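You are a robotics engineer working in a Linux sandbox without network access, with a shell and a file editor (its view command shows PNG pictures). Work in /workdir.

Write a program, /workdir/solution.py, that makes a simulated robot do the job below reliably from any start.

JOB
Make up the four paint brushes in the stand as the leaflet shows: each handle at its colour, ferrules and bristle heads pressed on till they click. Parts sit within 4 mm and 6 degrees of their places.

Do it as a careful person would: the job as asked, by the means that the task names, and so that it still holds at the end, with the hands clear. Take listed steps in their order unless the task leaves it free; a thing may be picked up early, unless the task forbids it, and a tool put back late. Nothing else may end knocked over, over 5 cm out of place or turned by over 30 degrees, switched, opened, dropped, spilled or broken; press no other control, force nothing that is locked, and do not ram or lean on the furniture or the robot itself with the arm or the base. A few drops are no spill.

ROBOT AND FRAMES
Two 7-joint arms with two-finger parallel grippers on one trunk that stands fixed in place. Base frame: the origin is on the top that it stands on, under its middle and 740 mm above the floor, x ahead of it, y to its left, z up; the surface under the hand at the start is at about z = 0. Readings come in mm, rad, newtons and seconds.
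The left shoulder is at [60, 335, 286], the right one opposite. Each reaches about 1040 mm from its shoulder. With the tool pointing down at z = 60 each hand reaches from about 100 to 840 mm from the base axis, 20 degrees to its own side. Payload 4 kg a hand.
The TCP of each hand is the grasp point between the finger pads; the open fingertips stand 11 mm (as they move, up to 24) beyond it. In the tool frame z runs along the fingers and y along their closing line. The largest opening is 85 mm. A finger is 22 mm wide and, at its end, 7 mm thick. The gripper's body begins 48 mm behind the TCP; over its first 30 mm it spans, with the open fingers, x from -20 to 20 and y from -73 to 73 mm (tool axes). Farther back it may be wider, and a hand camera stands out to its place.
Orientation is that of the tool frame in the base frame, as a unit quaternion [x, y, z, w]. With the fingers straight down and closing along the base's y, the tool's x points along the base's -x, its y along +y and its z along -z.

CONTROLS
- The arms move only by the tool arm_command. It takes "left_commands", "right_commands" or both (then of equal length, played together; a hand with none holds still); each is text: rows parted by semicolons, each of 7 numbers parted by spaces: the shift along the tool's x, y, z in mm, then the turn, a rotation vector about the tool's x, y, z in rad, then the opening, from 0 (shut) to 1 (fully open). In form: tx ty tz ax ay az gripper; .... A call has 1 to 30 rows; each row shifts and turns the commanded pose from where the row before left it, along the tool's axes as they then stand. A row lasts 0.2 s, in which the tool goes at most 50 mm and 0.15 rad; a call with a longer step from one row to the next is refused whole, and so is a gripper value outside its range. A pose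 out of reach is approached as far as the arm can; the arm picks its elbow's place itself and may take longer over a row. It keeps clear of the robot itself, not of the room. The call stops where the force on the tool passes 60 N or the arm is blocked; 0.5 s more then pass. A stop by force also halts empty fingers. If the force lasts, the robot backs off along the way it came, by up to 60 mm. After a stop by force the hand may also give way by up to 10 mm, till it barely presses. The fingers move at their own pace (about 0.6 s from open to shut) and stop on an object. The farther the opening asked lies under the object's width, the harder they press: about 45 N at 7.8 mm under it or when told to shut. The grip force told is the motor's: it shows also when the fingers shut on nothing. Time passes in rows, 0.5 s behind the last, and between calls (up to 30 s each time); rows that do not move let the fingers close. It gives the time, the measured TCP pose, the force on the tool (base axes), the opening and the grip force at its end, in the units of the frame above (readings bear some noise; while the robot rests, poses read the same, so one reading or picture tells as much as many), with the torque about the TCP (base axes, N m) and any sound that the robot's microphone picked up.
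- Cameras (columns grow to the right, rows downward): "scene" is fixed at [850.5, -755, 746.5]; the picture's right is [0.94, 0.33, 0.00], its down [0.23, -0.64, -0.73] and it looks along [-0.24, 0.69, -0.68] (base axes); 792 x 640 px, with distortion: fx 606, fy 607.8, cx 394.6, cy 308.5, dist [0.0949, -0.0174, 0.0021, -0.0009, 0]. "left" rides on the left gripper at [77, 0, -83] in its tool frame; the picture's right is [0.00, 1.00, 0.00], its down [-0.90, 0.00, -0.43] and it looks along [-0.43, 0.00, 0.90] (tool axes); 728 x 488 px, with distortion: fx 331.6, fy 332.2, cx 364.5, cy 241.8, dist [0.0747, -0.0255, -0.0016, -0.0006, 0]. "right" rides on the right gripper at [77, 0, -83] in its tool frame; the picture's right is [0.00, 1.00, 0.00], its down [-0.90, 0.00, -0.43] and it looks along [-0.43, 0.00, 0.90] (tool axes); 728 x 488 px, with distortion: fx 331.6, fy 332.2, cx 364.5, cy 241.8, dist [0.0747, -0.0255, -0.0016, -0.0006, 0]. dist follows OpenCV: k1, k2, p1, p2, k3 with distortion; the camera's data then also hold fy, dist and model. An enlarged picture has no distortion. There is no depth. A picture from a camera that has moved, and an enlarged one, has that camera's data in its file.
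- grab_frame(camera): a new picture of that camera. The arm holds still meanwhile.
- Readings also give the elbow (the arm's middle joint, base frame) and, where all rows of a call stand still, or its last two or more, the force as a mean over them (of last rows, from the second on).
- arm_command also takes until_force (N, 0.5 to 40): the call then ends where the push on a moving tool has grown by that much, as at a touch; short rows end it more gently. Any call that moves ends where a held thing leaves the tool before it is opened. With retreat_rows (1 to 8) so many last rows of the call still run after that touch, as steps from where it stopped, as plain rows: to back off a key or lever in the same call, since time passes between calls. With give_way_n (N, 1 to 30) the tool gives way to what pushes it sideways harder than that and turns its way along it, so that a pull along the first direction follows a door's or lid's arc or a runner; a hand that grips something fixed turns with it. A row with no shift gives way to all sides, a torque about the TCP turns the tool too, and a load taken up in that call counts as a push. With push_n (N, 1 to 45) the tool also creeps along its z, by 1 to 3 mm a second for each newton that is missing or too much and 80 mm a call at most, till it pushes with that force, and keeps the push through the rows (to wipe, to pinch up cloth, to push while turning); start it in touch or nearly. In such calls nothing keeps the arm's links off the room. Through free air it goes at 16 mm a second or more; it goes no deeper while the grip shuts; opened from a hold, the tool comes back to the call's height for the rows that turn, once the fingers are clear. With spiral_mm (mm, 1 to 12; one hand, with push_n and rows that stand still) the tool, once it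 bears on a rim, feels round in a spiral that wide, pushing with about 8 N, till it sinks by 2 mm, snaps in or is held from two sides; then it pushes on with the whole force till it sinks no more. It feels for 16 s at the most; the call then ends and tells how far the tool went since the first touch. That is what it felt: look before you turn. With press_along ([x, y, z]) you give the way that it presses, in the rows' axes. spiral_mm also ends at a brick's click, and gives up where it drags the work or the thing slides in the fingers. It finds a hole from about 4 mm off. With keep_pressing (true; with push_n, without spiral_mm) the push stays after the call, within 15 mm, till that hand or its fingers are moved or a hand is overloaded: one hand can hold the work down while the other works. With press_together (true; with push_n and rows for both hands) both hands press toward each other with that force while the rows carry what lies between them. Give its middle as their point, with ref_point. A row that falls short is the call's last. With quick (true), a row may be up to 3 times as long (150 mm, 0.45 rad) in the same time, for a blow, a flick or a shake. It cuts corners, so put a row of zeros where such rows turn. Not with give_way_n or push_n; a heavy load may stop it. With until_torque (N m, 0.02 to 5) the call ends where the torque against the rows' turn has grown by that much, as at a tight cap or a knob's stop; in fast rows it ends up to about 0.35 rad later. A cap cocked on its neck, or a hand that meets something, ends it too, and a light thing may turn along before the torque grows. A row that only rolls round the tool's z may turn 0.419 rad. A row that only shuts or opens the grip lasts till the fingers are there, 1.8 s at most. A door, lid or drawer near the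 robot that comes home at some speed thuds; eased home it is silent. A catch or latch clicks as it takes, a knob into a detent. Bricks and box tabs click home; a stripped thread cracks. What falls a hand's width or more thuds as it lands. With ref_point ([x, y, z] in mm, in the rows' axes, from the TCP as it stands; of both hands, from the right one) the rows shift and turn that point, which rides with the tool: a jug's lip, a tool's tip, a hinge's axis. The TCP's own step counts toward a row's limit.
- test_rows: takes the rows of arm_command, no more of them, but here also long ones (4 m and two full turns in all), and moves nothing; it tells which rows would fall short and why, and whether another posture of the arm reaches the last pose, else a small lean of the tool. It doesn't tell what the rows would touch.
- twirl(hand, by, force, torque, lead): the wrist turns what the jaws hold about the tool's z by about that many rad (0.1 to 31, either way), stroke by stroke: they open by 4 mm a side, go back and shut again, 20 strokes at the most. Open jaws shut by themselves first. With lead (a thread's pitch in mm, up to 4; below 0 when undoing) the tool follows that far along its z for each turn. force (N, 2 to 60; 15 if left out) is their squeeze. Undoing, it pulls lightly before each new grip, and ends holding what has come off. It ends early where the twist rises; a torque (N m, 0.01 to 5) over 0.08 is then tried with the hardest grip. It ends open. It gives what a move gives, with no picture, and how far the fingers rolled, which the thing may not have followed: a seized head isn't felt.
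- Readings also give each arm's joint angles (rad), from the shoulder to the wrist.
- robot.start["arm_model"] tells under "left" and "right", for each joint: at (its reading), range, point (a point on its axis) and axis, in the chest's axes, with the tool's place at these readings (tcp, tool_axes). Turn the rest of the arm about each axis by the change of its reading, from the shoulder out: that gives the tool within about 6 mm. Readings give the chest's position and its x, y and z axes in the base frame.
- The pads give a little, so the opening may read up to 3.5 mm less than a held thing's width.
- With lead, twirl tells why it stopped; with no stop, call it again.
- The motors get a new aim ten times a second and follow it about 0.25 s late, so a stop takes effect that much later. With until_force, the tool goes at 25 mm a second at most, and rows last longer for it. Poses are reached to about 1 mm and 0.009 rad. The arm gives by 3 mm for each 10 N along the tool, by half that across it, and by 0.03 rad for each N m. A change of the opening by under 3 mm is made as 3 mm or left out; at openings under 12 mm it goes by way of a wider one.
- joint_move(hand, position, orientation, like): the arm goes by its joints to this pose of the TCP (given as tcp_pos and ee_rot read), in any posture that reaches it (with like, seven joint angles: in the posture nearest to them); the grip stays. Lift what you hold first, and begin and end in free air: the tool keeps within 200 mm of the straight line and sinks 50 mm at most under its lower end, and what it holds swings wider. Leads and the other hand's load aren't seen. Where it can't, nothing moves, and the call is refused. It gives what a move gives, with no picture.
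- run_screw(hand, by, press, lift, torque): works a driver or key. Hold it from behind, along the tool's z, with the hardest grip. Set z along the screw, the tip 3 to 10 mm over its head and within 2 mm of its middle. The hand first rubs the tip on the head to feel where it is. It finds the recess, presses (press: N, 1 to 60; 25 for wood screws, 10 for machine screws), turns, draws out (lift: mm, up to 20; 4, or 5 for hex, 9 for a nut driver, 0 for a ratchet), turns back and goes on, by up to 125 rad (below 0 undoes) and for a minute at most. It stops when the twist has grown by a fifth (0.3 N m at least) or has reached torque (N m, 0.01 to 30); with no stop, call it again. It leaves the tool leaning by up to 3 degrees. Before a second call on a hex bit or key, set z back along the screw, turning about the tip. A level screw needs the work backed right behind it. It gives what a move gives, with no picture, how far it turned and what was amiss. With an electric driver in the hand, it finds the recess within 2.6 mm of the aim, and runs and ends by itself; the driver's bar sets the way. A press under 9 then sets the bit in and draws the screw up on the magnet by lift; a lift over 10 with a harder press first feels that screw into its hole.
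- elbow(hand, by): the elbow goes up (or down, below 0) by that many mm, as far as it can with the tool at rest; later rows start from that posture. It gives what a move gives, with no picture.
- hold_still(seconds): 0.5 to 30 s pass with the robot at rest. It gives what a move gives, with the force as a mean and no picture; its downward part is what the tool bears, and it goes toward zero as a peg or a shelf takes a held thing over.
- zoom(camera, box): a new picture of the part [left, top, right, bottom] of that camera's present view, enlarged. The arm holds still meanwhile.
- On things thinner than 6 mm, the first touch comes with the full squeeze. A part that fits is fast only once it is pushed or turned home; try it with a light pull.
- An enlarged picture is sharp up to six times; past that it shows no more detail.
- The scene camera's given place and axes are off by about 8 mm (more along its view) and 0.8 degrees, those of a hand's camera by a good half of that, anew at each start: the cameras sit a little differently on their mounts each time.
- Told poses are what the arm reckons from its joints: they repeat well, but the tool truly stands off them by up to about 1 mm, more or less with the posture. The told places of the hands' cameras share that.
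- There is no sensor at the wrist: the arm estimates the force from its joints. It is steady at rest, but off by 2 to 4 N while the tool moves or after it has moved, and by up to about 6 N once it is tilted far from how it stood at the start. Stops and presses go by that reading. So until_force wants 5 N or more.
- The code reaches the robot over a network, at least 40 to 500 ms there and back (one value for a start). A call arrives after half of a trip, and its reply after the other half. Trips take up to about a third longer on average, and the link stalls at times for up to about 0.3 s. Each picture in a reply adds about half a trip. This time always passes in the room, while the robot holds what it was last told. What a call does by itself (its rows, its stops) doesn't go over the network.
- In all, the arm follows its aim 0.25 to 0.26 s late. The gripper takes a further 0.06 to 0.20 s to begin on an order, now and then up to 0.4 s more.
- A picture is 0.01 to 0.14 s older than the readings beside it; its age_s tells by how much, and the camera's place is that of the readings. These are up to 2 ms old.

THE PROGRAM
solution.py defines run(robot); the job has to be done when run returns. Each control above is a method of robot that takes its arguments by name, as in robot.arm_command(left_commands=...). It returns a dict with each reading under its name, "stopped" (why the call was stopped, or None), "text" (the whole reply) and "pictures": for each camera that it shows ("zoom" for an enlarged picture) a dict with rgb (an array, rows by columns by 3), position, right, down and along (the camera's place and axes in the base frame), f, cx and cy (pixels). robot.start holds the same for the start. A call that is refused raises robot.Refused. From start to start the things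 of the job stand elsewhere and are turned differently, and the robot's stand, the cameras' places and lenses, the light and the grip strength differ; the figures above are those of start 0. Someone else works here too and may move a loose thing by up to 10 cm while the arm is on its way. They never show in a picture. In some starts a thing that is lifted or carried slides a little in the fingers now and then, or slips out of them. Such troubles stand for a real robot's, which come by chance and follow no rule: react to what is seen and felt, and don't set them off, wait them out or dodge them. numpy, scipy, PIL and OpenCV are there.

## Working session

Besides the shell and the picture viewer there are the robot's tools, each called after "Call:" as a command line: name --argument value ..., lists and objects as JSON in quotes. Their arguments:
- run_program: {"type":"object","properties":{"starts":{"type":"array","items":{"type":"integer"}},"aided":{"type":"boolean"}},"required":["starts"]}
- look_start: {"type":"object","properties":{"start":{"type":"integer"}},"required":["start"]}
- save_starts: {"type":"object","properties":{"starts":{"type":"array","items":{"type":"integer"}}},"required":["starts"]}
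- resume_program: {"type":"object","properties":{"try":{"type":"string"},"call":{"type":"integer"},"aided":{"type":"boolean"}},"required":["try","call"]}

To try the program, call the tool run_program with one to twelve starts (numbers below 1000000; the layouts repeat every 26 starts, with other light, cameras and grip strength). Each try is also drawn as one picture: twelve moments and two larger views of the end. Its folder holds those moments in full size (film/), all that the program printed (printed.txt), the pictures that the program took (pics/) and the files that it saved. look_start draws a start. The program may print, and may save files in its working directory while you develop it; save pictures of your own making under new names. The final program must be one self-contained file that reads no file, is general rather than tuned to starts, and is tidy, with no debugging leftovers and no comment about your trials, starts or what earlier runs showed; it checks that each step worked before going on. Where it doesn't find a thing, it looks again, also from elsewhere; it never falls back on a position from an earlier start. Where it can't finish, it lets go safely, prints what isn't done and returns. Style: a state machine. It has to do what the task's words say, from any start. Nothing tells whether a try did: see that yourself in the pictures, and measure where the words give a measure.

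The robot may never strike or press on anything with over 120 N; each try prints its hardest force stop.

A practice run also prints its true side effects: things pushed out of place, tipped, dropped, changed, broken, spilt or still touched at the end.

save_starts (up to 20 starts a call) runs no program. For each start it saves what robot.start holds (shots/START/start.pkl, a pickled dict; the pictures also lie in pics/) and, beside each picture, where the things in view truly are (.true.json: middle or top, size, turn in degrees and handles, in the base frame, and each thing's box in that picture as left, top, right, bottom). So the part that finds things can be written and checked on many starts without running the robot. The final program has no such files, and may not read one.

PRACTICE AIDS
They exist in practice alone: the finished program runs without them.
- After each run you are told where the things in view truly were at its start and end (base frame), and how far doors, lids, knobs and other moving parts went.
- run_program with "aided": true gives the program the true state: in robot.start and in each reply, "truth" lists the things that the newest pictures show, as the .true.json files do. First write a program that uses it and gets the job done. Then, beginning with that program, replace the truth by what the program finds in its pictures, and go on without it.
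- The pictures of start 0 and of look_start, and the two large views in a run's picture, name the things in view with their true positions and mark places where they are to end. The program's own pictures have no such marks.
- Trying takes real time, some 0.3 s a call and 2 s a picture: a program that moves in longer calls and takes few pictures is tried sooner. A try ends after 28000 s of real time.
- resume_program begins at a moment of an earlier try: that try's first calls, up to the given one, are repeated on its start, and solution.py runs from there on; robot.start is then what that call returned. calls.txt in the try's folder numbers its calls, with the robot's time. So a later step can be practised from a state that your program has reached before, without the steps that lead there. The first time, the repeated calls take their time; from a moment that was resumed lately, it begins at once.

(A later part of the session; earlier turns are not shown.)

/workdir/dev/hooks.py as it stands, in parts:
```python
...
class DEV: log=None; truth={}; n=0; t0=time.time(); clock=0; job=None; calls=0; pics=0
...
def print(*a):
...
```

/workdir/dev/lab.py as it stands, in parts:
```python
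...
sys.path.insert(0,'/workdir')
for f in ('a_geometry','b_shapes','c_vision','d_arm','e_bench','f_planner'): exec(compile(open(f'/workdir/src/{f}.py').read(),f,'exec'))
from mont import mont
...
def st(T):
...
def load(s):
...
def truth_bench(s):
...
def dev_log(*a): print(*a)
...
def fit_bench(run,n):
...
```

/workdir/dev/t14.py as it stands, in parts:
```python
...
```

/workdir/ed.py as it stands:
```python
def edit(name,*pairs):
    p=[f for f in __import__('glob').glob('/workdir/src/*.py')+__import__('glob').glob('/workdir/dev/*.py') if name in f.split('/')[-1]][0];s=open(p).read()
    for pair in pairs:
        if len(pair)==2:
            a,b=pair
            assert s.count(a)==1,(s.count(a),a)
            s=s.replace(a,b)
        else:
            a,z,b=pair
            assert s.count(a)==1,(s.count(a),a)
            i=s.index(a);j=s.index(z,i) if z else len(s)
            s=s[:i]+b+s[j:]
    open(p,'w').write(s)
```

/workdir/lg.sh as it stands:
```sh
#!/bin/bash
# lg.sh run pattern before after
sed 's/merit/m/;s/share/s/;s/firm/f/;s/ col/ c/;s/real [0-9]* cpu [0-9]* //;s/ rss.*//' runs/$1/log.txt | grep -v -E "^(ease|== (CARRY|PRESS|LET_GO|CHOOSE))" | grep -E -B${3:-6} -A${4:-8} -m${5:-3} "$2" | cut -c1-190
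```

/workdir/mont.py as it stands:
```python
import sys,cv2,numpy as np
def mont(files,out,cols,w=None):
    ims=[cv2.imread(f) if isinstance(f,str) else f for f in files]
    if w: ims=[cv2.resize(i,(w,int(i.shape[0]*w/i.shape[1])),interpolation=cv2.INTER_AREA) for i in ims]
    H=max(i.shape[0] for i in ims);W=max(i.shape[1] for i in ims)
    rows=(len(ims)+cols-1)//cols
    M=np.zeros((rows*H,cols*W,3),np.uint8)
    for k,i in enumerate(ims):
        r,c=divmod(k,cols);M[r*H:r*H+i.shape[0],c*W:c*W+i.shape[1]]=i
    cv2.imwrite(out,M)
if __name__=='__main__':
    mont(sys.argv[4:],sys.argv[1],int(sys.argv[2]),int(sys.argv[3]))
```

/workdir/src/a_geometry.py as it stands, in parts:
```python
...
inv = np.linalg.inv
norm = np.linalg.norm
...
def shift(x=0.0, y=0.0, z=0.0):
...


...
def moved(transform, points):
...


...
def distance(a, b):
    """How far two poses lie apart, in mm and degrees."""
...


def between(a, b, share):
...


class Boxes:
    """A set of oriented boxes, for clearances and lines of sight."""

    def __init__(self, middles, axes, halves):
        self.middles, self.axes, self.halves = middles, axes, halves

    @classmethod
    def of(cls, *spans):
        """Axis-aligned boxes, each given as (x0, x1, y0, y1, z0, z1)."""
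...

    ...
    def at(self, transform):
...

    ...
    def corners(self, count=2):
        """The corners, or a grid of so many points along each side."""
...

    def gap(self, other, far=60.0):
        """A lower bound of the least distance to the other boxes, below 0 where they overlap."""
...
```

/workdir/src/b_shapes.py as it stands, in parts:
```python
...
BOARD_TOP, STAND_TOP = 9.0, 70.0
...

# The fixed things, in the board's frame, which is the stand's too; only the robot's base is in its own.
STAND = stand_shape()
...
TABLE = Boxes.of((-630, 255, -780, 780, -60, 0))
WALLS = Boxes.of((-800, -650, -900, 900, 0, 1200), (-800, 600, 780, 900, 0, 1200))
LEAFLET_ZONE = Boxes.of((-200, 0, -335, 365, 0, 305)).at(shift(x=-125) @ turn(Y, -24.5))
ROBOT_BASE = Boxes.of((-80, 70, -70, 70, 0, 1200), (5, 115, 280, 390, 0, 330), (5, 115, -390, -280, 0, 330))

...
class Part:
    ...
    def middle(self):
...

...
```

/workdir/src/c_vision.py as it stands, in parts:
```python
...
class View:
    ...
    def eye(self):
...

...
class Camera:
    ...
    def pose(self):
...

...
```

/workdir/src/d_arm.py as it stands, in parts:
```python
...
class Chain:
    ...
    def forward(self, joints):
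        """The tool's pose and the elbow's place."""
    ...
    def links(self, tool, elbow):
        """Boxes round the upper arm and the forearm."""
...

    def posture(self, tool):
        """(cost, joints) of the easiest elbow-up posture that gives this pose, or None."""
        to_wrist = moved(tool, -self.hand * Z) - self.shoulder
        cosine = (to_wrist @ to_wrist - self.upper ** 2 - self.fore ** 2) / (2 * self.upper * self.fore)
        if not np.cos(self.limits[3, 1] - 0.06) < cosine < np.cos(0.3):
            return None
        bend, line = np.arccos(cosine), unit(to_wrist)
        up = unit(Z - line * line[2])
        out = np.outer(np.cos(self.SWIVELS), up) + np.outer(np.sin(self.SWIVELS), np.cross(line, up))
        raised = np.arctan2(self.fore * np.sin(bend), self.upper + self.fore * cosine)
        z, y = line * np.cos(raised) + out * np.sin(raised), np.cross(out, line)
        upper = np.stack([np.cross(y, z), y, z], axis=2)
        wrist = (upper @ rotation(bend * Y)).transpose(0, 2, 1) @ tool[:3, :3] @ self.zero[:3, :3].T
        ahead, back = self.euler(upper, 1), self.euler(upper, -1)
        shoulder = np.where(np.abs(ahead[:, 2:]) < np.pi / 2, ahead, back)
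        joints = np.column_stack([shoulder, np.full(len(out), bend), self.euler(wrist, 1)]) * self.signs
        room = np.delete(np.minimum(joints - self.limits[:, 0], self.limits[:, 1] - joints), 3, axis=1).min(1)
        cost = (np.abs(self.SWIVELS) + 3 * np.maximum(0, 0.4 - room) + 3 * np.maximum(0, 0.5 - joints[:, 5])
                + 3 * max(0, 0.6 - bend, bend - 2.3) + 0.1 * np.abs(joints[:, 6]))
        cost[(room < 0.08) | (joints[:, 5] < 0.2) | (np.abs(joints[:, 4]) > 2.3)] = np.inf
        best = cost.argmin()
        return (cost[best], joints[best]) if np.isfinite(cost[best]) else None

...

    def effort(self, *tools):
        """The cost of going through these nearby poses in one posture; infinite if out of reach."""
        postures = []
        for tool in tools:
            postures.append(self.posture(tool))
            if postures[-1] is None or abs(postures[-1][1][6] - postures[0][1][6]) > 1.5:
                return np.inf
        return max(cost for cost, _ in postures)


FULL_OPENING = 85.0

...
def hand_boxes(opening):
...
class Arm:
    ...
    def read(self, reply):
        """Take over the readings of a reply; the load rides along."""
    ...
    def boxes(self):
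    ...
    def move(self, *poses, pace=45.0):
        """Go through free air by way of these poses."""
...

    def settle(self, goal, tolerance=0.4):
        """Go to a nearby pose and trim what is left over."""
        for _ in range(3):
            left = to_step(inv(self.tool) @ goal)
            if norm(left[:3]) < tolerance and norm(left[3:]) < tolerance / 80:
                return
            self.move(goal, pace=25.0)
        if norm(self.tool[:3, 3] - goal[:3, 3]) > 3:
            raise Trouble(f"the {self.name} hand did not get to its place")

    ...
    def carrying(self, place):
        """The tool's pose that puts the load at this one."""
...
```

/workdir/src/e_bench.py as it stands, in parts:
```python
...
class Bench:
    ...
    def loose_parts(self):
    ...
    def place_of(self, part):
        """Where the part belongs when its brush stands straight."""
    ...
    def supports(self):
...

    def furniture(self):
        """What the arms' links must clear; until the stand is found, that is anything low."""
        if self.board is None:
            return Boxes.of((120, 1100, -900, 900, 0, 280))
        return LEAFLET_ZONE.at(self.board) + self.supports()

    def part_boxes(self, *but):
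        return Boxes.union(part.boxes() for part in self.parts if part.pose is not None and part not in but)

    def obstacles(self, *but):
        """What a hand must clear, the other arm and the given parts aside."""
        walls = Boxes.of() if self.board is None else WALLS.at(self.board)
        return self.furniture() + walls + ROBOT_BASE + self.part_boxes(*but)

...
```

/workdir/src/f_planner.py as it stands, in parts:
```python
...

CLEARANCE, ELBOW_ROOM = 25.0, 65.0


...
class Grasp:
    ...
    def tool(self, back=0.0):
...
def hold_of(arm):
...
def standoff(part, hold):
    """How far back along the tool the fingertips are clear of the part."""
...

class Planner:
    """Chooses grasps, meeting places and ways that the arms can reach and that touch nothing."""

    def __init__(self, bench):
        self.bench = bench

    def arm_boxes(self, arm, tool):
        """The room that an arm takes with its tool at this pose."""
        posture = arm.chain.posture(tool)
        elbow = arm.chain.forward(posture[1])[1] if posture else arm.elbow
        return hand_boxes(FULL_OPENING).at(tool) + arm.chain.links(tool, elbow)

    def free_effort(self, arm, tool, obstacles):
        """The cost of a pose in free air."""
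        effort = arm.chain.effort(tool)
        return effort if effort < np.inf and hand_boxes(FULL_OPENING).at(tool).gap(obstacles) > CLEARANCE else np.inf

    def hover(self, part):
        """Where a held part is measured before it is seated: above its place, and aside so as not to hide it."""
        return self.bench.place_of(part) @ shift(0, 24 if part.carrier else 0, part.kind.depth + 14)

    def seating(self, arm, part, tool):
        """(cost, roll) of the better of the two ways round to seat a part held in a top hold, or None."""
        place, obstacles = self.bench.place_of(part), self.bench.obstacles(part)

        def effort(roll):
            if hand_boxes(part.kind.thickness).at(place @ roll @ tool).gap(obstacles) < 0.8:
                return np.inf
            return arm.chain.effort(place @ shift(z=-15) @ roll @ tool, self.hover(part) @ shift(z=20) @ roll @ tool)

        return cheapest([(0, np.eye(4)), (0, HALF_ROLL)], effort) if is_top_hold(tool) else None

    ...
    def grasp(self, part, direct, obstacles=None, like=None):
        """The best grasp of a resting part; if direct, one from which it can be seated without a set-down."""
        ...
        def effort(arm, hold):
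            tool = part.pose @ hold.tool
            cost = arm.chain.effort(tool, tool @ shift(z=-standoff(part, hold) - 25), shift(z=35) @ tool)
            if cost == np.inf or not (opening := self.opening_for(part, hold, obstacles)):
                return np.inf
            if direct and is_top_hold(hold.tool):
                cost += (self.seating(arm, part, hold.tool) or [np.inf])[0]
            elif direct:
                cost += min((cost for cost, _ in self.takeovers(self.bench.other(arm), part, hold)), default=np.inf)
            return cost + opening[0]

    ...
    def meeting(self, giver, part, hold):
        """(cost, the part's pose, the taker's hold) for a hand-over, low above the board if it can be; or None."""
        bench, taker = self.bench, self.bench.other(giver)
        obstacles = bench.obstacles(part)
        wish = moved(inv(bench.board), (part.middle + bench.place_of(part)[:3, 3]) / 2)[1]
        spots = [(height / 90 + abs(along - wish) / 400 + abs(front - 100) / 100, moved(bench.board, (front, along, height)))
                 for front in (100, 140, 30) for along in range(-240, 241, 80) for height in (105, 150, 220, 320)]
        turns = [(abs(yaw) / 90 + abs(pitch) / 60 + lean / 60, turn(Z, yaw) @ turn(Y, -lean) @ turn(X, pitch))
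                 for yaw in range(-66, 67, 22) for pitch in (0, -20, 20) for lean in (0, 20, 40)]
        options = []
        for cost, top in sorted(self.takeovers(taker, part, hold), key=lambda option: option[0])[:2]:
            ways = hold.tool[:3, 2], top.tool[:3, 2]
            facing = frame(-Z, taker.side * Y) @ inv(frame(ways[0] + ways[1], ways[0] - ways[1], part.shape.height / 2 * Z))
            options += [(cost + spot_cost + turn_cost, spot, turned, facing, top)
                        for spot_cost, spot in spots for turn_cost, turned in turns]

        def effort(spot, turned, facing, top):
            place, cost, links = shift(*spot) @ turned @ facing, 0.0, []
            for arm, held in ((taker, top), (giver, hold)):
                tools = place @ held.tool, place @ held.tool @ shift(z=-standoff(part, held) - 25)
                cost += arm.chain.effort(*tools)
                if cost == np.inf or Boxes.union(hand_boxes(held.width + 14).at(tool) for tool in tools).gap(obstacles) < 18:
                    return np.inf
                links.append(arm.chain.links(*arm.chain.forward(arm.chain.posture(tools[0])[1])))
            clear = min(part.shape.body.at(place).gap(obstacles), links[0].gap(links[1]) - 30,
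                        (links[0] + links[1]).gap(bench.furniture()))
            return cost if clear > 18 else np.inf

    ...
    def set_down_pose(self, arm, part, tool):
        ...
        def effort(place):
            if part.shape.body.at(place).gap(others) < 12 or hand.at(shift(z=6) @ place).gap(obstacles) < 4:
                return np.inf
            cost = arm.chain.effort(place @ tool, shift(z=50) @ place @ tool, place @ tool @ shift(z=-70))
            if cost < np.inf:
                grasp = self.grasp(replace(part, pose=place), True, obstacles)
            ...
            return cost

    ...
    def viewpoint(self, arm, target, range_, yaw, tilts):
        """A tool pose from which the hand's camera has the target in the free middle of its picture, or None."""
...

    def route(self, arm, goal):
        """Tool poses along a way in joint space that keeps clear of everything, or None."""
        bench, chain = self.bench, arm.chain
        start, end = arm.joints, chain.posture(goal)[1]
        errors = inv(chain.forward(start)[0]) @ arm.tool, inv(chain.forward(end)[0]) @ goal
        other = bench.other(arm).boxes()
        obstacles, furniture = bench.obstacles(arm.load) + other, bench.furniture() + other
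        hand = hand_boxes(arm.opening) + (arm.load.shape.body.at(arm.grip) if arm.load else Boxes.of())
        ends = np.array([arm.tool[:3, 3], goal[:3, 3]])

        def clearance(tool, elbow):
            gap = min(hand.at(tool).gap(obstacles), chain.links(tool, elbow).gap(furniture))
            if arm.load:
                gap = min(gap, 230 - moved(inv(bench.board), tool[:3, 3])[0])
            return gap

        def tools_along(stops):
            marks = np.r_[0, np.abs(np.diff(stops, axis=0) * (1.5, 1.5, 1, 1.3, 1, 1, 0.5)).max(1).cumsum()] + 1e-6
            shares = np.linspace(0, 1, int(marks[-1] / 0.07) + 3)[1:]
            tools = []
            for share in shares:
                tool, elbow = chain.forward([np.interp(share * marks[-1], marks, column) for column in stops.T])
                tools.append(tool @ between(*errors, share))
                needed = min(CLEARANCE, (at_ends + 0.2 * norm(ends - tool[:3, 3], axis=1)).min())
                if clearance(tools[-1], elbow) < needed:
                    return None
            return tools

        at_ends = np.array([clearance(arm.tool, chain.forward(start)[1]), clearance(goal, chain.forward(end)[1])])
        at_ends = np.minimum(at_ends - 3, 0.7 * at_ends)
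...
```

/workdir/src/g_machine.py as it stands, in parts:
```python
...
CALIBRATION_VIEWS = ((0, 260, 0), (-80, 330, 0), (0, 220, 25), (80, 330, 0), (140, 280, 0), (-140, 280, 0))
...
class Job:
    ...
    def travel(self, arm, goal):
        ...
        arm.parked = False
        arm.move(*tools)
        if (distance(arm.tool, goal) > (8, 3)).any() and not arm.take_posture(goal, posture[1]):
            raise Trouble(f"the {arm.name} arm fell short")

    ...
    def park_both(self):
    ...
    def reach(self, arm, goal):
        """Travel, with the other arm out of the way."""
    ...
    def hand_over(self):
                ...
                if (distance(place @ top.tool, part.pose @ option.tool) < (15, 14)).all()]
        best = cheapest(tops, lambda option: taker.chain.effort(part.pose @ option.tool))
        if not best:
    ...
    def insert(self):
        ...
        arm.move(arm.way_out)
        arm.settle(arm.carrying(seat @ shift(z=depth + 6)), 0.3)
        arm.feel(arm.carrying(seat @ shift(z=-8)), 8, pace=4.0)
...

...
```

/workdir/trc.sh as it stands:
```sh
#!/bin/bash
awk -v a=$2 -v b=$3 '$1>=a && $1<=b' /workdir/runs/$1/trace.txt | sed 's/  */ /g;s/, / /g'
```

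View /workdir/runs/014_start2/film.png

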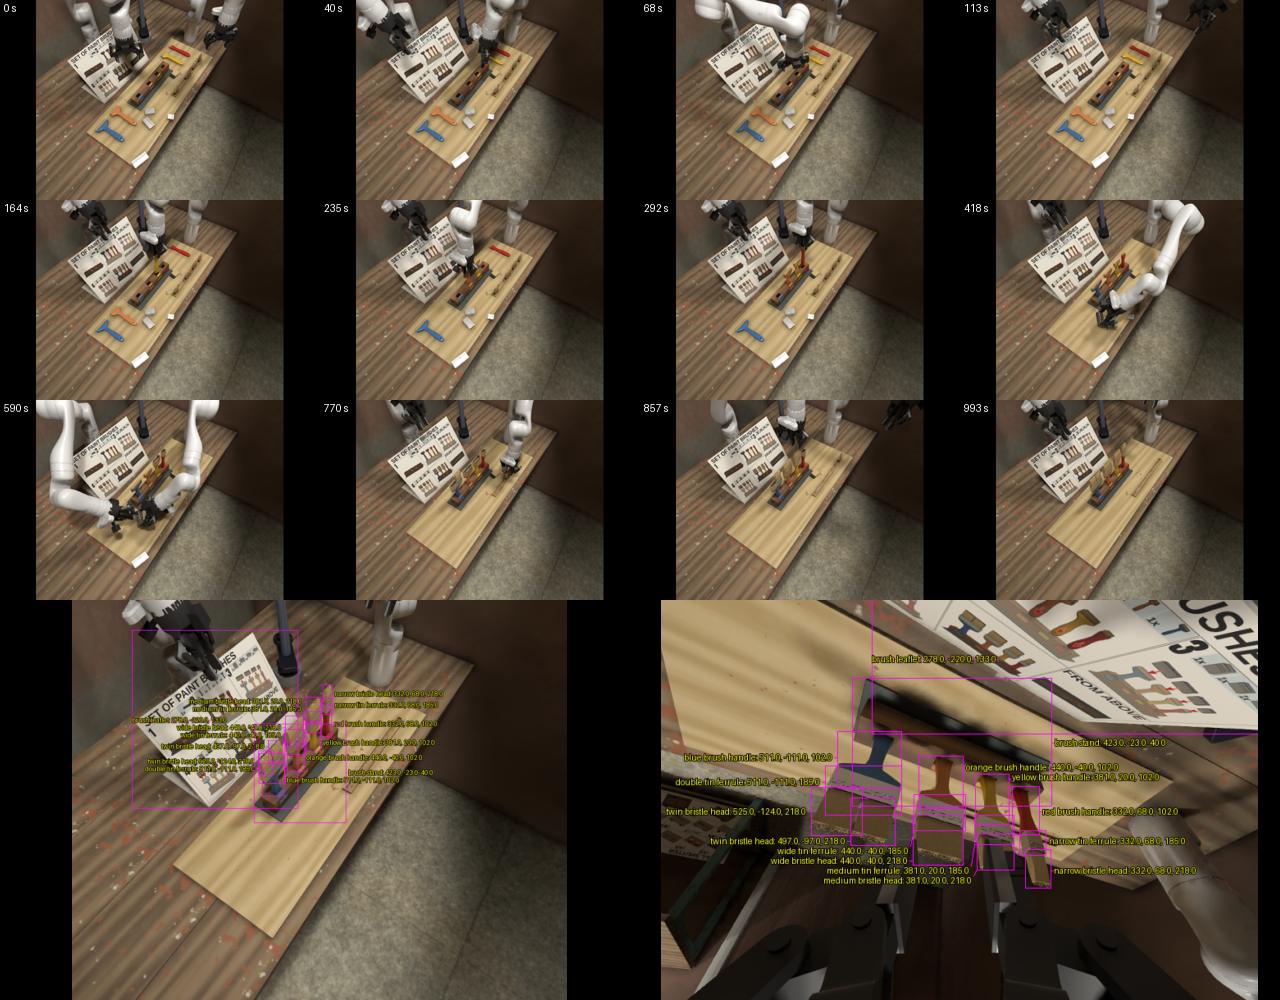

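```bash
cd /workdir && sed -n 70,111p dev/lab.py; python dev/t14.py 'runs/014_*' 2>&1 | cut -c1-200; nproc; free -g
```

```text
    return d
def mkground(B):
    def ground(p):
        G=BOARD+RACK+STAND.body;q=moved(inv(B),p)
        return ((abs(q[:,None,:2]-G.middles[:,:2])<G.halves[:,:2]).all(2)*(G.middles+G.halves)[:,2]).max(1)
    def allowed(p):
        q=moved(inv(B),p);return (abs(q[:,0]-70)<200)&(abs(q[:,1])<520)
    return ground,allowed
def dev_reply(*a): pass
def dev_fit(*a): pass
def dev_picture(*a): pass
def truth_bench(s):
    class R: start=pickle.load(open(f'/workdir/shots/{s}/start.pkl','rb'))
    b=Bench(R);th={}
    for f in glob.glob(f'/workdir/shots/{s}/pics/*.true.json'):
        for t in json.load(open(f))['things']: th[t['name'],tuple(t['centre'])]=t
    th=list(th.values());t=[t for t in th if t['name']=='brush stand'][0]
    b.board=b.stand=shift(*t['centre'][:2])@turn(Z,t['yaw']-90)
    for p in b.parts:
        c=[t for t in th if all(w in t['name'] for w in p.name.split()[-2:])]
        if not c: continue
        t=c[0];th.remove(t);h=p.shape.height/2
        T=shift(*t['centre'])@turn(Z,t['yaw']+180*(p.kind is HANDLE))@turn(X,t['tilt'])@shift(z=-h)
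        p.pose=min(resting_poses(p.shape,T,b.ground),key=lambda T:abs(p.shape.body.at(T).corners()[:,2].max()-t['foot_top_z'][1]))
    return b
class DEV: pics=0
def dev_log(*a): print(*a)
def loadfit(run,n):
    d=pickle.load(open(f'/workdir/runs/{run}/fits/{n:03d}.pkl','rb'));V=[]
    for v in d['views']:
        rgb=cv2.imread(sorted(glob.glob(f'/workdir/runs/{run}/pics/*_zoom.png'),key=lambda f:int(f.split('/')[-1].split('_')[0]))[v['n']-1])[...,::-1].copy()
        V.append(View(dict(rgb=rgb,f=v['f'],cx=v['c'][0],cy=v['c'][1]),v['pose'],Boxes(*v['bl']),v['tint'],v['doubt']))
    d['V']=V;return d
def fit_bench(run,n):
    d=pickle.load(open(f'/workdir/runs/{run}/fits/{n:03d}.pkl','rb'))
    class R: start=pickle.load(open(f'/workdir/shots/{int(run.split("start")[1])%26}/start.pkl','rb'))
    b=Bench(R);b.board=d['B'];b.stand=d['stand'];b.calibrated=True
    for p,(n,T,s) in zip(b.parts,d['parts']): p.pose=T;p.seated=s
    b.N={p.name:p for p in b.parts}
    for a in b.arms:
        a.tool,a.joints,a.opening,a.grip,l=d['arms'][a.name];a.load=b.N.get(l);a.elbow=a.chain.forward(a.joints)[1]
    return b
runs/014_start1 wall/leaflet/mast/other -20@419 25@507 117@11 174@11
runs/014_start10 wall/leaflet/mast/other 25@184 23@342 37@9 91@47
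runs/014_start11 wall/leaflet/mast/other 0@20 -11@552 19@277 73@298
runs/014_start12 wall/leaflet/mast/other 21@358 20@191 40@431 149@0
runs/014_start13 wall/leaflet/mast/other 21@3 21@62 70@8 170@10
runs/014_start14 wall/leaflet/mast/other 11@193 -1@358 23@285 79@95
runs/014_start15 wall/leaflet/mast/other 9@199 35@486 24@287 79@84
runs/014_start16 wall/leaflet/mast/other -26@3 49@343 -19@4 69@124
runs/014_start2 wall/leaflet/mast/other -19@403 47@494 -83@4 69@133
runs/014_start9 wall/leaflet/mast/other 4@131 20@198 -36@271 64@319
103
014_start1 15 left 0.39->-0.34 plan -0.04 [ 0.8   0.78  0.55  0.92 -0.34  1.56 -2.83] [ 0.26  0.82 -0.39  0.88  0.12  1.56  1.04]
014_start10 13 left 0.44->-0.28 plan -0.04 [ 0.89  0.88  0.58  0.59 -0.36  1.95 -2.73] [ 0.45  0.81 -0.31  0.84  0.1   1.7   1.21]
014_start11 231 left -0.45->0.20 plan -0.02 [-0.33  1.12 -0.46  0.87 -0.38  1.3  -1.35] [-0.3  -0.34 -0.26  1.91 -0.34  1.33 -2.28]
014_start11 337 right 0.49->-0.35 plan -0.02 [ 0.56  1.02  0.61  1.11 -1.38  1.32 -1.25] [ 0.81 -0.38  0.39  1.92 -0.05  1.29 -2.56]
014_start12 14 left 0.50->-0.21 plan -0.03 [ 1.    0.76  0.72  1.01 -0.46  1.57 -2.84] [ 0.39  0.71 -0.25  1.06 -0.01  1.46  1.  ]
014_start12 362 right 0.31->-0.49 plan -0.02 [-0.51 -0.36 -0.38  1.9  -0.42  1.4  -2.11] [ 0.04  0.92 -0.58  1.25  0.5   1.09  1.06]
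014_start13 25 right -0.20->-0.86 plan -0.02 [ 0.46  0.35 -0.5   2.1   0.94  0.52 -1.7 ] [-0.26  0.7  -1.34  1.44  0.6   1.32  0.37]
014_start14 17 left -0.89->-0.02 plan -0.02 [ 0.12  0.95 -1.04  0.9   0.63  1.77  2.34] [-0.2  -0.   -0.26  1.66 -0.09  1.51 -0.86]
014_start14 304 left -0.08->-0.80 plan -0.05 [-0.4   0.14 -0.31  1.51 -0.29  1.48 -1.62] [ 0.95  1.26 -0.8   0.59  0.62  1.36  0.98]
014_start15 260 left 0.20->-0.57 plan -0.03 [-0.31 -0.34 -0.26  1.91 -0.35  1.34 -2.27] [ 0.7   1.04 -0.63  1.06  0.58  1.2  -0.1 ]
014_start15 534 right -0.71->0.02 plan -0.02 [-0.01  1.1  -0.78  1.07 -0.08  0.84  1.31] [ 0.06 -0.32 -0.05  1.92 -0.29  1.34 -2.19]
014_start16 355 right -0.64->-0.03 plan -0.02 [-0.35  1.18 -0.67  1.01 -0.37  1.12  1.79] [ 0.17 -0.1   0.07  1.76 -0.3   1.34 -2.02]
014_start2 235 left -0.76->0.23 plan -0.02 [-0.02  1.14 -0.82  1.04 -0.04  0.84  1.31] [ 0.   -0.56 -0.1   2.01 -0.29  1.44 -2.37]
014_start9 197 left 0.12->-1.05 plan -0.03 [ 0.24  0.97  0.18  1.09 -0.15  1.1  -2.43] [-0.42  1.22 -1.12  0.96  0.33  1.13  1.39]
014_start9 294 left -1.26->0.32 plan -0.02 [-0.51  1.35 -1.3   0.87  0.46  1.3   1.39] [-0.57 -0.3  -0.53  1.84 -0.35  1.34 -1.97]
2
               total        used        free      shared  buff/cache   available
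Mem:               3           0           3           0           0           3
Swap:              0           0           0
```

```bash
cd /workdir && ./lg.sh 014_start11 'no clear way' 8 4 1; ./trc.sh 014_start11 296 312; cat > dev/t15.py <<'E'
exec(open('/workdir/dev/lab.py').read())
b=fit_bench('014_start11',45);P=Planner(b)
for l in open('/workdir/runs/014_start11/trace.txt'):
    if int(l.split()[0])<=308:
        a=b.arms[l.split()[1]=='r'];a.joints=np.array(eval(l.split(' q ')[1]));a.tool,a.elbow=a.chain.forward(a.joints);a.opening=float(l.split(' w ')[1].split()[0])
a=b.arms[0];p=b.N['double ferrule'];p.pose=shift(z=35)@p.pose;a.load=p;a.grip=inv(a.tool)@p.pose
print('board',st(b.board),'part',moved(inv(b.board),p.middle))
m=P.meeting(a,p,hold_of(a));g=a.carrying(m[1]);print(m[0],moved(inv(b.board),g[:3,3]),a.joints,a.chain.posture(g))
o=b.arms[1];print('other',o.tool[:3,3],o.joints,a.boxes().gap(o.boxes(),200),P.arm_boxes(a,g).gap(o.boxes(),200))
t=time.time();r=P.route(a,g);print(r and len(r),time.time()-t)
e=a.chain.posture(g)[1]
for s in np.linspace(0,1,11):
    T,el=a.chain.forward(a.joints+s*(e-a.joints));H=hand_boxes(a.opening).at(T);L=a.chain.links(T,el)
    print('%.1f'%s,moved(inv(b.board),T[:3,3]),'%d %d %d %d'%(H.gap(b.obstacles(p)),H.gap(o.boxes()),L.gap(b.furniture()),L.gap(o.boxes())))
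E
python dev/t15.py
```

```text
press 45 [ 0.4 -1.2 44.8] True [ 1.1  0.5 -2. ] [ 0.3  0.6 -0. ]
let go [ 2.4 -0.2  5.6] [453.4  54.5 209.3]
== VERIFY wide ferrule right clock 528 call 294
   fit 44 seated wide ferrule m 0.72 s 0.69 f 0.59 c 0.88 seen 287 at [  0.4 -25.4 185.4] err [-0.3 -0.6 -0.4] tilt 0.3/0 g5.6
== APPROACH double ferrule left clock 528 call 296
   fit 45 track double ferrule m 0.69 s 0.76 f 0.66 c 0.65 seen 391 at [ 151.7 -419.9   17.7] err [-0.1  0.4 -1. ] tilt 90.1/90 g1.7
== PICK double ferrule left clock 545 call 301
== HAND_OVER double ferrule left clock 555 call 307
!!! HAND_OVER: no clear way for the left arm
== RECOVER double ferrule left clock 555 call 307
== HAND_OVER double ferrule left clock 555 call 307
!!! HAND_OVER: no clear way for the left arm
== RECOVER double ferrule left clock 555 call 307
297 r [ 271.7 -524.1 389. ] z [0.1 0.31 -0.95] F [ 2.2 -1.8 0.7] w 32.8 q [0.25 0.29 1.67 1.61 -0.45 1.86 -0.5]
298 l [ 278.4 -333.1 76.2] z [-0.01 -0.0 -1.0] F [-1.6 -0.3 -0.3] w 77.7 q [1.08 1.27 -0.81 0.56 0.76 1.47 0.65]
299 l [ 278.3 -333. 76.5] z [-0.01 -0.0 -1.0] F [-0.9 0. -0.5] w 85.3 q [1.08 1.27 -0.81 0.56 0.76 1.47 0.65]
302 l [ 280.5 -333.2 48.6] z [-0.01 -0.0 -1.0] F [-1. 1. -0.6] w 85.3 q [1.07 1.3 -0.8 0.58 0.76 1.42 0.65]
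303 l [ 280.3 -333.3 48.8] z [0.0 -0.0 -1.0] F [-0.6 1.6 0.4] w 85.3 q [1.08 1.3 -0.79 0.58 0.77 1.42 0.64]
304 l [ 279.8 -333.8 47.7] z [-0.0 0.01 -1.0] F [ 0.2 -0.8 0.3] w 85.3 q [1.09 1.31 -0.79 0.56 0.76 1.44 0.64]
305 l [ 280.3 -333.5 23.4] z [-0.01 -0.0 -1.0] F [-2.6 0.2 -0.7] w 85.3 q [1.07 1.33 -0.78 0.6 0.77 1.38 0.64]
306 l [ 280.2 -333.4 23.6] z [-0.01 -0.0 -1.0] F [-2.3 1.1 0. ] w 80.0 q [1.07 1.33 -0.78 0.6 0.77 1.37 0.64]
307 l [ 279.8 -333.4 58.6] z [-0.01 -0.0 -1.0] F [ 0.3 -0.2 -1.8] w 80.0 q [1.07 1.3 -0.82 0.57 0.79 1.44 0.64]
308 l [539.4 5.2 72.7] z [0.0 -0.0 -1.0] F [-0.4 1.3 -1. ] w 80.0 q [0.27 0.97 -0.65 1.29 0.6 1.08 -0.2]
309 l [537.9 4.6 23.7] z [-0.0 -0.0 -1.0] F [-3.2 0.1 1.8] w 80.0 q [0.29 1.03 -0.61 1.32 0.63 0.98 -0.23]
310 l [537.9 4.5 23.6] z [-0.0 -0.0 -1.0] F [-2.9 -0.2 1.2] w 85.3 q [0.29 1.03 -0.61 1.32 0.63 0.98 -0.23]
311 l [537.8 4.6 77.9] z [-0.0 -0.0 -1.0] F [-0.5 -0.1 0.2] w 85.3 q [0.28 0.95 -0.64 1.29 0.58 1.08 -0.2]
board [471.69  72.17  -0.8    0.     0.14 -45.13] part [ 151.2  -421.05   52.48]
2.9167131525353645 [ 225.98 -429.48  414.75] [ 0.27  0.97 -0.65  1.29  0.6   1.08 -0.2 ] (np.float64(0.25751840585320224), array([ 1.08,  0.65,  0.  ,  0.88, -0.43,  0.93,  2.58]))
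other [ 270.92 -523.95  390.82] [ 0.25  0.29  1.67  1.61 -0.45  1.86 -0.5 ] 200 52.45489960424377
None 1.691502571105957
0.0 [93.36  4.03 72.58] 26 60 60 60
0.1 [115.44 -29.86  90.49] 42 60 60 60
0.2 [137.69 -66.08 111.39] 60 60 60 60
0.3 [ 159.42 -104.76  135.6 ] 60 60 60 60
0.4 [ 179.87 -145.94  163.42] 60 60 60 60
0.5 [ 198.17 -189.54  195.1 ] 60 60 60 60
0.6 [ 213.41 -235.36  230.83] 60 60 60 60
0.7 [ 224.65 -283.02  270.74] 60 60 60 60
0.8 [ 230.96 -332.01  314.81] 60 60 60 60
0.9 [ 231.48 -381.6   362.93] 60 60 60 60
1.0 [ 225.46 -430.93  414.83] 60 51 60 60
```

```bash
cd /workdir && sed -i 's/<=308/<=307/' dev/t15.py && python dev/t15.py
```

```text
board [471.69  72.17  -0.8    0.     0.14 -45.13] part [ 151.2  -421.05   52.48]
3.57836636361177 [ 137.18 -243.62  110.09] [ 1.07  1.3  -0.82  0.57  0.79  1.44  0.64] (np.float64(0.3163577600436703), array([ 0.92,  0.72, -0.27,  1.97,  2.29,  0.48,  0.68]))
other [ 270.92 -523.95  390.82] [ 0.25  0.29  1.67  1.61 -0.45  1.86 -0.5 ] 71.66248911267016 169.75097492730714
None 0.7615354061126709
0.0 [ 154.36 -418.58   58.04] 35 60 22 60
0.1 [ 183.21 -382.11   65.15] 33 54 33 60
0.2 [ 210.63 -350.05   80.12] 41 46 45 57
0.3 [ 233.86 -324.34   99.75] 56 45 52 52
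0.4 [ 250.47 -305.59  120.17] 60 54 57 52
0.5 [ 258.55 -293.03  137.52] 60 51 60 56
0.6 [ 256.72 -284.75  148.61] 60 58 60 60
0.7 [ 244.   -278.14  151.43] 60 60 60 60
0.8 [ 219.68 -270.45  145.42] 60 60 60 60
0.9 [ 183.26 -259.37  131.55] 60 60 60 60
1.0 [ 134.43 -243.44  112.1 ] 29 60 60 60
```

```bash
cd /workdir && cp -r src src_v14 && cat > /tmp/e.py <<'E'
from ed import edit
edit('b_shapes',
("""# The fixed things, in the board's frame, which is the stand's too; only the robot's base is in its own.""",
 """# The fixed things, in the board's frame, which is the stand's too; only the robot's pieces are in its own."""),
("""WALLS = Boxes.of((-800, -650, -900, 900, 0, 1200), (-800, 600, 780, 900, 0, 1200))""",
 """WALLS = Boxes.of((-800, -620, -900, 900, 0, 1200), (-800, 600, 745, 900, 0, 1200))"""),
("""ROBOT_BASE = Boxes.of((-80, 70, -70, 70, 0, 1200), (5, 115, 280, 390, 0, 330), (5, 115, -390, -280, 0, 330))""",
 """MAST = Boxes.of((-80, 55, -55, 55, 0, 1200))
ARM_FEET = Boxes.of((5, 115, 280, 390, 0, 330), (5, 115, -390, -280, 0, 330))"""))
edit('a_geometry',
("""class Boxes:""",
'''def evenly(stops, count, weights=1.0):
    """So many evenly spaced points of the line through these stops."""
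    marks = np.r_[0, (norm(np.diff(stops, axis=0) * weights, axis=1) + 1e-9).cumsum()]
    return np.column_stack([np.interp(np.linspace(0, marks[-1], count), marks, column) for column in np.transpose(stops)])


class Boxes:'''))
edit('d_arm',
("""                + 3 * max(0, 0.6 - bend, bend - 2.3) + 0.1 * np.abs(joints[:, 6]))""",
 """                + 3 * max(0, 0.6 - bend, bend - 2.3) + np.maximum(0, np.abs(joints[:, 4]) - 1.5)
                + 0.1 * np.abs(joints[:, 6]))"""),
("""    def effort(self, *tools):""", """FULL_OPENING = 85.0""", """
"""),
("""    def settle(self, goal, tolerance=0.4):""", '''    def raise_elbow(self):
        """The elbow sinks aside as the wrist turns; bring it back up to where the plans have it."""
        posture = self.chain.posture(self.tool)
        sunk = self.chain.forward(posture[1])[1][2] - self.elbow[2] if posture else 0
        if sunk > 12:
            before = self.tool, self.elbow  #DEV
            self.read(self.robot.elbow(hand=self.name, by=float(sunk)))
            dev_log("   elbow", sunk, self.elbow - before[1], distance(before[0], self.tool))  #DEV

    def settle(self, goal, tolerance=0.8):'''))
edit('e_bench',
("""    def furniture(self):""","""    def part_boxes""",
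'''    def fixtures(self):
        """What the arms' links must clear; until the stand is found, that is anything low."""
        if self.board is None:
            return MAST + Boxes.of((120, 1100, -900, 900, 0, 280))
        return MAST + (LEAFLET_ZONE + WALLS).at(self.board) + self.supports()

'''),
("""        walls = Boxes.of() if self.board is None else WALLS.at(self.board)
        return self.furniture() + walls + ROBOT_BASE + self.part_boxes(*but)""",
"""        return self.fixtures() + ARM_FEET + self.part_boxes(*but)"""))
edit('f_planner',
("""CLEARANCE, ELBOW_ROOM = 25.0, 65.0""","""CLEARANCE, ELBOW_ROOM = 25.0, 65.0
TABLE_FRONT = TABLE.corners()[:, 0].max()"""),
("""class Planner:""",
'''def fall_risk(points):
    """How bad it would be to lose a part at these points of the board's frame: it may bounce off the table."""
    front, _, height = np.transpose(points)
    return height / 150 + 30 * np.exp(-2.5 * (TABLE_FRONT - front) / height)


def swing(arm, goal, vias=(), count=None):
    """The (tool, elbow) along a way in joint space."""
    chain, weights = arm.chain, (1.5, 1.5, 1, 1.3, 1, 1, 0.5)
    stops = [arm.joints, *vias, chain.posture(goal)[1]]
    errors = inv(chain.forward(stops[0])[0]) @ arm.tool, inv(chain.forward(stops[-1])[0]) @ goal
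    count = count or int(norm(np.diff(stops, axis=0) * weights, axis=1).sum() / 0.08) + 3
    for share, joints in zip(np.linspace(0, 1, count), evenly(stops, count, weights)):
        tool, elbow = chain.forward(joints)
        yield tool @ between(*errors, share), elbow


def joint_ways(arm, goal):
    """Ways in joint space, from the straight one to ever wider detours."""
    chain, random = arm.chain, np.random.default_rng(0)
    start, end = arm.joints, chain.posture(goal)[1]
    lift = -np.eye(7)[1] * chain.signs[1]
    low, high = chain.limits[:, 0] + 0.15, chain.limits[:, 1] - 0.1
    low[[3, 5]] = 0.35
    detours = [()]
    for scatter in np.linspace(0, 0.45, 240):
        shares = np.sort(random.choice((0, 0, 0.3, 0.5, 0.7, 1, 1), 2))[:, None]
        vias = start + shares * (end - start) + random.uniform(0, 0.55, (2, 1)) * lift
        vias += scatter * random.normal(size=(2, 7)) * (1, 0.3, 0, 1, 0, 0.7, 0.7)
        detours.append(np.clip(vias, low, high))
    detours.sort(key=lambda vias: norm(np.diff([start, *vias, end], axis=0)[:, :6], axis=1).sum())
    return (swing(arm, goal, vias) for vias in detours)


def low_ways(arm, goal, board):
    """Ways for a load that run low along the board, the safest first; the elbow is None where the arm can't follow."""
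    turns = [tool[:3, :3] for tool, _ in swing(arm, goal, count=50)]
    start, end = moved(inv(board), (arm.tool[:3, 3], goal[:3, 3]))
    lines = [evenly([start, (first, start[1], height), (front, end[1], height), (last, end[1], max(height, end[2])), end],
                    len(turns))
             for front in (end[0], 60, 85, 120) for height in (start[2], 75, 100, 130, 170, 240, 320)
             for first in {start[0], front} for last in {end[0], front}]
    lines.sort(key=lambda line: norm(np.diff(line, axis=0), axis=1) @ (0.5 + fall_risk(line[1:])))

    def follow(line):
        joints = arm.joints
        for tool in map(pose, turns, moved(board, line)):
            posture = arm.chain.posture(tool)
            if not posture or abs((posture[1] - joints)[[4, 6]].sum()) > 1.5:
                yield tool, None
                return
            joints = posture[1]
            yield tool, arm.chain.forward(joints)[1]

    return map(follow, lines)


class Planner:'''),
("""    def arm_boxes(self, arm, tool):""","""    def hover(self""",
'''    def arm_boxes(self, arm, tool):
        """The room that an arm takes with its tool at this pose."""
        return hand_boxes(FULL_OPENING).at(tool) + self.links(arm, tool)

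    @staticmethod
    def links(arm, tool):
        posture = arm.chain.posture(tool)
        return arm.chain.links(tool, arm.chain.forward(posture[1])[1] if posture else arm.elbow)

    def effort(self, arm, *tools):
        """The cost of going through these nearby poses in one posture; infinite if out of reach."""
        postures = []
        for tool in tools:
            postures.append(arm.chain.posture(tool))
            if postures[-1] is None or abs(postures[-1][1][6] - postures[0][1][6]) > 1.5:
                return np.inf
        gap = self.links(arm, tools[0]).gap(self.bench.fixtures(), ELBOW_ROOM)
        return max(cost for cost, _ in postures) + (ELBOW_ROOM - gap) / 25 if gap > 15 else np.inf

    def free_effort(self, arm, tool, obstacles):
        """The cost of a pose in free air."""
        effort = self.effort(arm, tool)
        return effort if effort < np.inf and hand_boxes(FULL_OPENING).at(tool).gap(obstacles) > CLEARANCE else np.inf

'''),
("""            return arm.chain.effort(place @ shift(z=-15)""","""            return self.effort(arm, place @ shift(z=-15)"""),
("""            cost = arm.chain.effort(tool, tool @""","""            cost = self.effort(arm, tool, tool @"""),
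("""        spots = [(height / 90""","""        turns = [(abs""",
"""        spots = [(fall_risk(spot) / 1.5 + abs(spot[1] - wish) / 400, moved(bench.board, spot))
                 for spot in itertools.product((30, 90, 130), range(-240, 241, 80), (65, 105, 150, 220, 320))]
"""),
("""                cost += arm.chain.effort(*tools)
""","""                cost += self.effort(arm, *tools)
"""),
("""                links.append(arm.chain.links(*arm.chain.forward(arm.chain.posture(tools[0])[1])))
            clear = min(part.shape.body.at(place).gap(obstacles), links[0].gap(links[1]) - 30,
                        (links[0] + links[1]).gap(bench.furniture()))
""","""                links.append(self.links(arm, tools[0]))
            clear = min(part.shape.body.at(place).gap(obstacles), links[0].gap(links[1]) - 30)
"""),
("""            cost = arm.chain.effort(place @ tool,""","""            cost = self.effort(arm, place @ tool,"""),
("""    def route(self, arm, goal):""",None,
'''    def route(self, arm, goal):
        """Tool poses along a way that keeps clear of everything, or None."""
        bench, chain = self.bench, arm.chain
        other = bench.other(arm).boxes()
        obstacles, fixtures = bench.obstacles(arm.load) + other, bench.fixtures() + other
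        hand = hand_boxes(arm.opening) + (arm.load.shape.body.at(arm.grip) if arm.load else Boxes.of())

        def clearance(tool, elbow):
            gap = min(hand.at(tool).gap(obstacles), chain.links(tool, elbow).gap(fixtures))
            if arm.load:
                gap = min(gap, TABLE_FRONT - CLEARANCE - moved(inv(bench.board), tool[:3, 3])[0])
            return gap

        ends = list(swing(arm, goal, count=2))
        places, gaps = np.array([tool[:3, 3] for tool, _ in ends]), np.array([clearance(*end) for end in ends])
        gaps = np.minimum(gaps - 3, 0.7 * gaps)

        def if_clear(way):
            tools = []
            for tool, elbow in itertools.islice(way, 1, None):
                needed = min(CLEARANCE, *gaps + 0.2 * norm(places - tool[:3, 3], axis=1))
                if elbow is None or clearance(tool, elbow) < needed:
                    return None
                tools.append(tool)
            return tools

        ways = itertools.chain(low_ways(arm, goal, bench.board) if arm.load else (), joint_ways(arm, goal))
        return next(filter(None, map(if_clear, ways)), None)
'''))
edit('g_machine',
("""        arm.move(*tools)
""","""        for stretch in np.array_split(tools, 1 + int(abs(posture[1][6] - arm.joints[6]) / 1.5)):
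            arm.move(*stretch, pace=32.0 if arm.load else 45.0)
            arm.raise_elbow()
"""),
("taker.chain.effort(part.pose @ option.tool)","self.planner.effort(taker, part.pose @ option.tool)"),
("seat @ shift(z=depth + 6)), 0.3)","seat @ shift(z=depth + 6)), 0.5)"))
E
PYTHONPATH=/workdir python /tmp/e.py && sed -n 62,82p src/d_arm.py
```

```text
        shoulder = np.where(np.abs(ahead[:, 2:]) < np.pi / 2, ahead, back)
        joints = np.column_stack([shoulder, np.full(len(out), bend), self.euler(wrist, 1)]) * self.signs
        room = np.delete(np.minimum(joints - self.limits[:, 0], self.limits[:, 1] - joints), 3, axis=1).min(1)
        cost = (np.abs(self.SWIVELS) + 3 * np.maximum(0, 0.4 - room) + 3 * np.maximum(0, 0.5 - joints[:, 5])
                + 3 * max(0, 0.6 - bend, bend - 2.3) + np.maximum(0, np.abs(joints[:, 4]) - 1.5)
                + 0.1 * np.abs(joints[:, 6]))
        cost[(room < 0.08) | (joints[:, 5] < 0.2) | (np.abs(joints[:, 4]) > 2.3)] = np.inf
        best = cost.argmin()
        return (cost[best], joints[best]) if np.isfinite(cost[best]) else None

    @staticmethod
    def euler(turns, branch):
        """Angles about z, y and z again."""
        return np.column_stack([np.arctan2(branch * turns[:, 1, 2], branch * turns[:, 0, 2]),
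                                branch * np.arccos(np.clip(turns[:, 2, 2], -1, 1)),
                                np.arctan2(branch * turns[:, 2, 1], -branch * turns[:, 2, 0])])


FULL_OPENING = 85.0
```

```bash
cd /workdir && python - <<'E'
from ed import edit
edit('f_planner',("abs((posture[1] - joints)[[4, 6]].sum()) > 1.5","np.abs(posture[1] - joints)[4:].max() > 1.5"))
E
cat > dev/t16.py <<'E'
exec(open('/workdir/dev/lab.py').read())
exec(open('/workdir/src/g_machine.py').read())
def put(a,T):
    a.tool=T;a.joints=a.chain.posture(T)[1];a.elbow=a.chain.forward(a.joints)[1]
    if a.load: a.load.pose=T@a.grip
class J(Job):
    def __init__(s,b): s.bench=b;s.planner=Planner(b);s.out=[];s.risk=[];s.g=[];s.q2=[]
    def travel(s,a,goal):
        if (distance(a.tool,goal)<(12,6)).all(): return put(a,goal)
        r=s.planner.route(a,goal);a.parked=False
        if not r: s.out.append('NOWAY %s %s'%(s.tag,a.name))
        elif a.load:
            p=moved(inv(s.bench.board),np.array([a.tool]+r)[:,:3,3]);d=norm(np.diff(p,axis=0),axis=1);s.risk.append((d.sum(),d@fall_risk(p[1:])))
        put(a,goal);L=a.chain.links(a.tool,a.elbow);s.g.append([L.gap(x,200) for x in (WALLS.at(s.bench.board),LEAFLET_ZONE.at(s.bench.board),MAST)]);s.q2.append(a.joints[1])
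for n in map(int,sys.argv[1:]):
    b=truth_bench(n);j=J(b);P=j.planner;t0=time.time();j.tag='cal';zs=[];nv=[]
    try:
        for a in b.arms:
            nv.append(0)
            for yaw,r,t in CALIBRATION_VIEWS:
                T=P.viewpoint(a,STAND_TOP*Z,r,yaw,(t,t+10,t-10))
                if T is not None: j.reach(a,T);nv[-1]+=1
        j.tag='park';j.park_both()
        for a in b.arms:
            T=P.viewpoint(a,np.array([70,215*a.side,9]),470,0,(0,8,16,24,32,-8,-16))
            if T is None: j.out.append('NOSURVEY')
            else: j.reach(a,T)
        j.park_both()
        for p in b.parts:
            if p.pose is None: p.pose=b.place_of(p);p.seated=True
        while loose:=b.loose_parts():
            gs=[g for p in loose if p.kind is loose[0].kind and (g:=P.grasp(p,True))]
            if not gs:
                p=loose[0];j.out.append('SHIFT '+p.name+('' if P.grasp(p,False) else ' NONE'));p.pose=b.place_of(p);p.seated=True;continue
            g=min(gs,key=lambda g:g.cost);p,a=g.part,g.arm;j.tag='app '+p.name
            if g.cost>5: j.out.append('%s %.1f'%(p.name,g.cost))
            j.reach(a,g.tool(g.standoff+25));put(a,g.tool());a.load=p;a.grip=inv(g.hold.tool);a.opening=g.hold.width;put(a,shift(z=35)@a.tool)
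            if not P.seating(a,p,g.hold.tool):
                m=P.meeting(a,p,g.hold);j.tag='meet '+p.name
                if not m: j.out.append('NOMEET '+p.name);a.load=None;p.pose=b.place_of(p);p.seated=True;continue
                j.reach(a,a.carrying(m[1]));t=b.other(a);t.opening=31;j.travel(t,m[1]@m[2].tool@shift(z=-standoff(p,m[2])-15));zs.append(round(p.middle[2]))
                put(t,m[1]@m[2].tool);t.load=p;t.grip=inv(m[2].tool);a.load=None;put(a,a.tool@shift(z=-standoff(p,g.hold)-25));a=t
            a.grip=a.grip@P.seating(a,p,inv(a.grip))[1];j.tag='hover '+p.name
            j.reach(a,a.carrying(shift(z=20)@P.hover(p)));put(a,a.carrying(b.place_of(p)));h=hold_of(a);a.load=None;p.seated=True;a.opening=33;put(a,a.tool@shift(z=-standoff(p,h)-25))
        j.park_both()
    except Trouble as e: j.out.append('TROUBLE %s %s'%(j.tag,e))
    r=np.sum(j.risk or [(1,1)],0)
    print(n,'%.0fs'%(time.time()-t0),'yaw %d'%st(b.board)[5],nv,'len %d risk %.2f'%(r[0],r[1]/r[0]),'gaps',np.min(j.g,0).round(),'q2 %.2f'%min(j.q2),zs,*j.out,sep=' | ',flush=True)
E
export OMP_NUM_THREADS=1; (timeout 560 python dev/t16.py $(seq 0 2 25) > o1.txt 2>&1 &  timeout 560 python dev/t16.py $(seq 1 2 25) > o2.txt 2>&1; wait); sort -n o1.txt o2.txt
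```

```text
0 | 102s | yaw 0 | [6, 6] | len 7182 risk 4.71 | gaps | [103.  30.  89.] | q2 -0.09 | [105, 105, 105, 150, 105, 65, 105, 65, 65]
1 | 44s | yaw 0 | [6, 6] | len 6391 risk 4.41 | gaps | [ 98.  33. 128.] | q2 0.12 | [105, 105, 105, 105, 65, 65, 65, 65] | SHIFT narrow ferrule
2 | 58s | yaw 45 | [6, 6] | len 9197 risk 4.61 | gaps | [91. 61. 42.] | q2 -0.31 | [150, 105, 105, 105, 65, 65, 65, 65, 65] | double ferrule 5.5
3 | 107s | yaw 0 | [6, 6] | len 7035 risk 4.46 | gaps | [103.  39.  89.] | q2 -0.09 | [105, 105, 105, 150, 65, 105, 65, 65, 65, 105]
4 | 61s | yaw -45 | [6, 6] | len 9011 risk 4.58 | gaps | [88. 53. 62.] | q2 -0.52 | [105, 105, 105, 105, 105, 105, 105, 65, 65] | NOWAY cal left
5 | 125s | yaw 0 | [6, 6] | len 7148 risk 4.38 | gaps | [103.  33.  89.] | q2 -0.09 | [105, 105, 105, 150, 105, 65, 65, 65, 65, 65]
6 | 45s | yaw 45 | [6, 6] | len 8361 risk 4.83 | gaps | [51. 63. 50.] | q2 -0.31 | [105, 105, 105, 150, 65, 65, 105, 105, 65]
7 | 64s | yaw -45 | [6, 6] | len 7900 risk 4.52 | gaps | [88. 53. 62.] | q2 -0.55 | [150, 105, 105, 105, 105, 105, 105, 65, 105] | NOWAY hover double ferrule left
8 | 61s | yaw -45 | [6, 6] | len 8159 risk 4.60 | gaps | [88. 52. 62.] | q2 -0.32 | [105, 105, 105, 105, 105, 105, 105, 105, 65, 65]
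9 | 77s | yaw -45 | [6, 6] | len 9063 risk 5.05 | gaps | [88. 52. 62.] | q2 -0.55 | [105, 105, 105, 105, 105, 105, 105, 105, 105]
10 | 38s | yaw 45 | [6, 6] | len 8106 risk 4.90 | gaps | [51. 59. 50.] | q2 -0.31 | [105, 105, 105, 150, 65, 65, 65, 65, 65]
11 | 81s | yaw -45 | [6, 6] | len 8774 risk 4.16 | gaps | [88. 53. 62.] | q2 -0.32 | [105, 105, 105, 105, 105, 105, 65, 65, 105, 105]
12 | 121s | yaw 0 | [6, 6] | len 7000 risk 4.47 | gaps | [102.  38.  86.] | q2 -0.09 | [105, 105, 105, 150, 105, 65, 65, 65, 65, 65]
```

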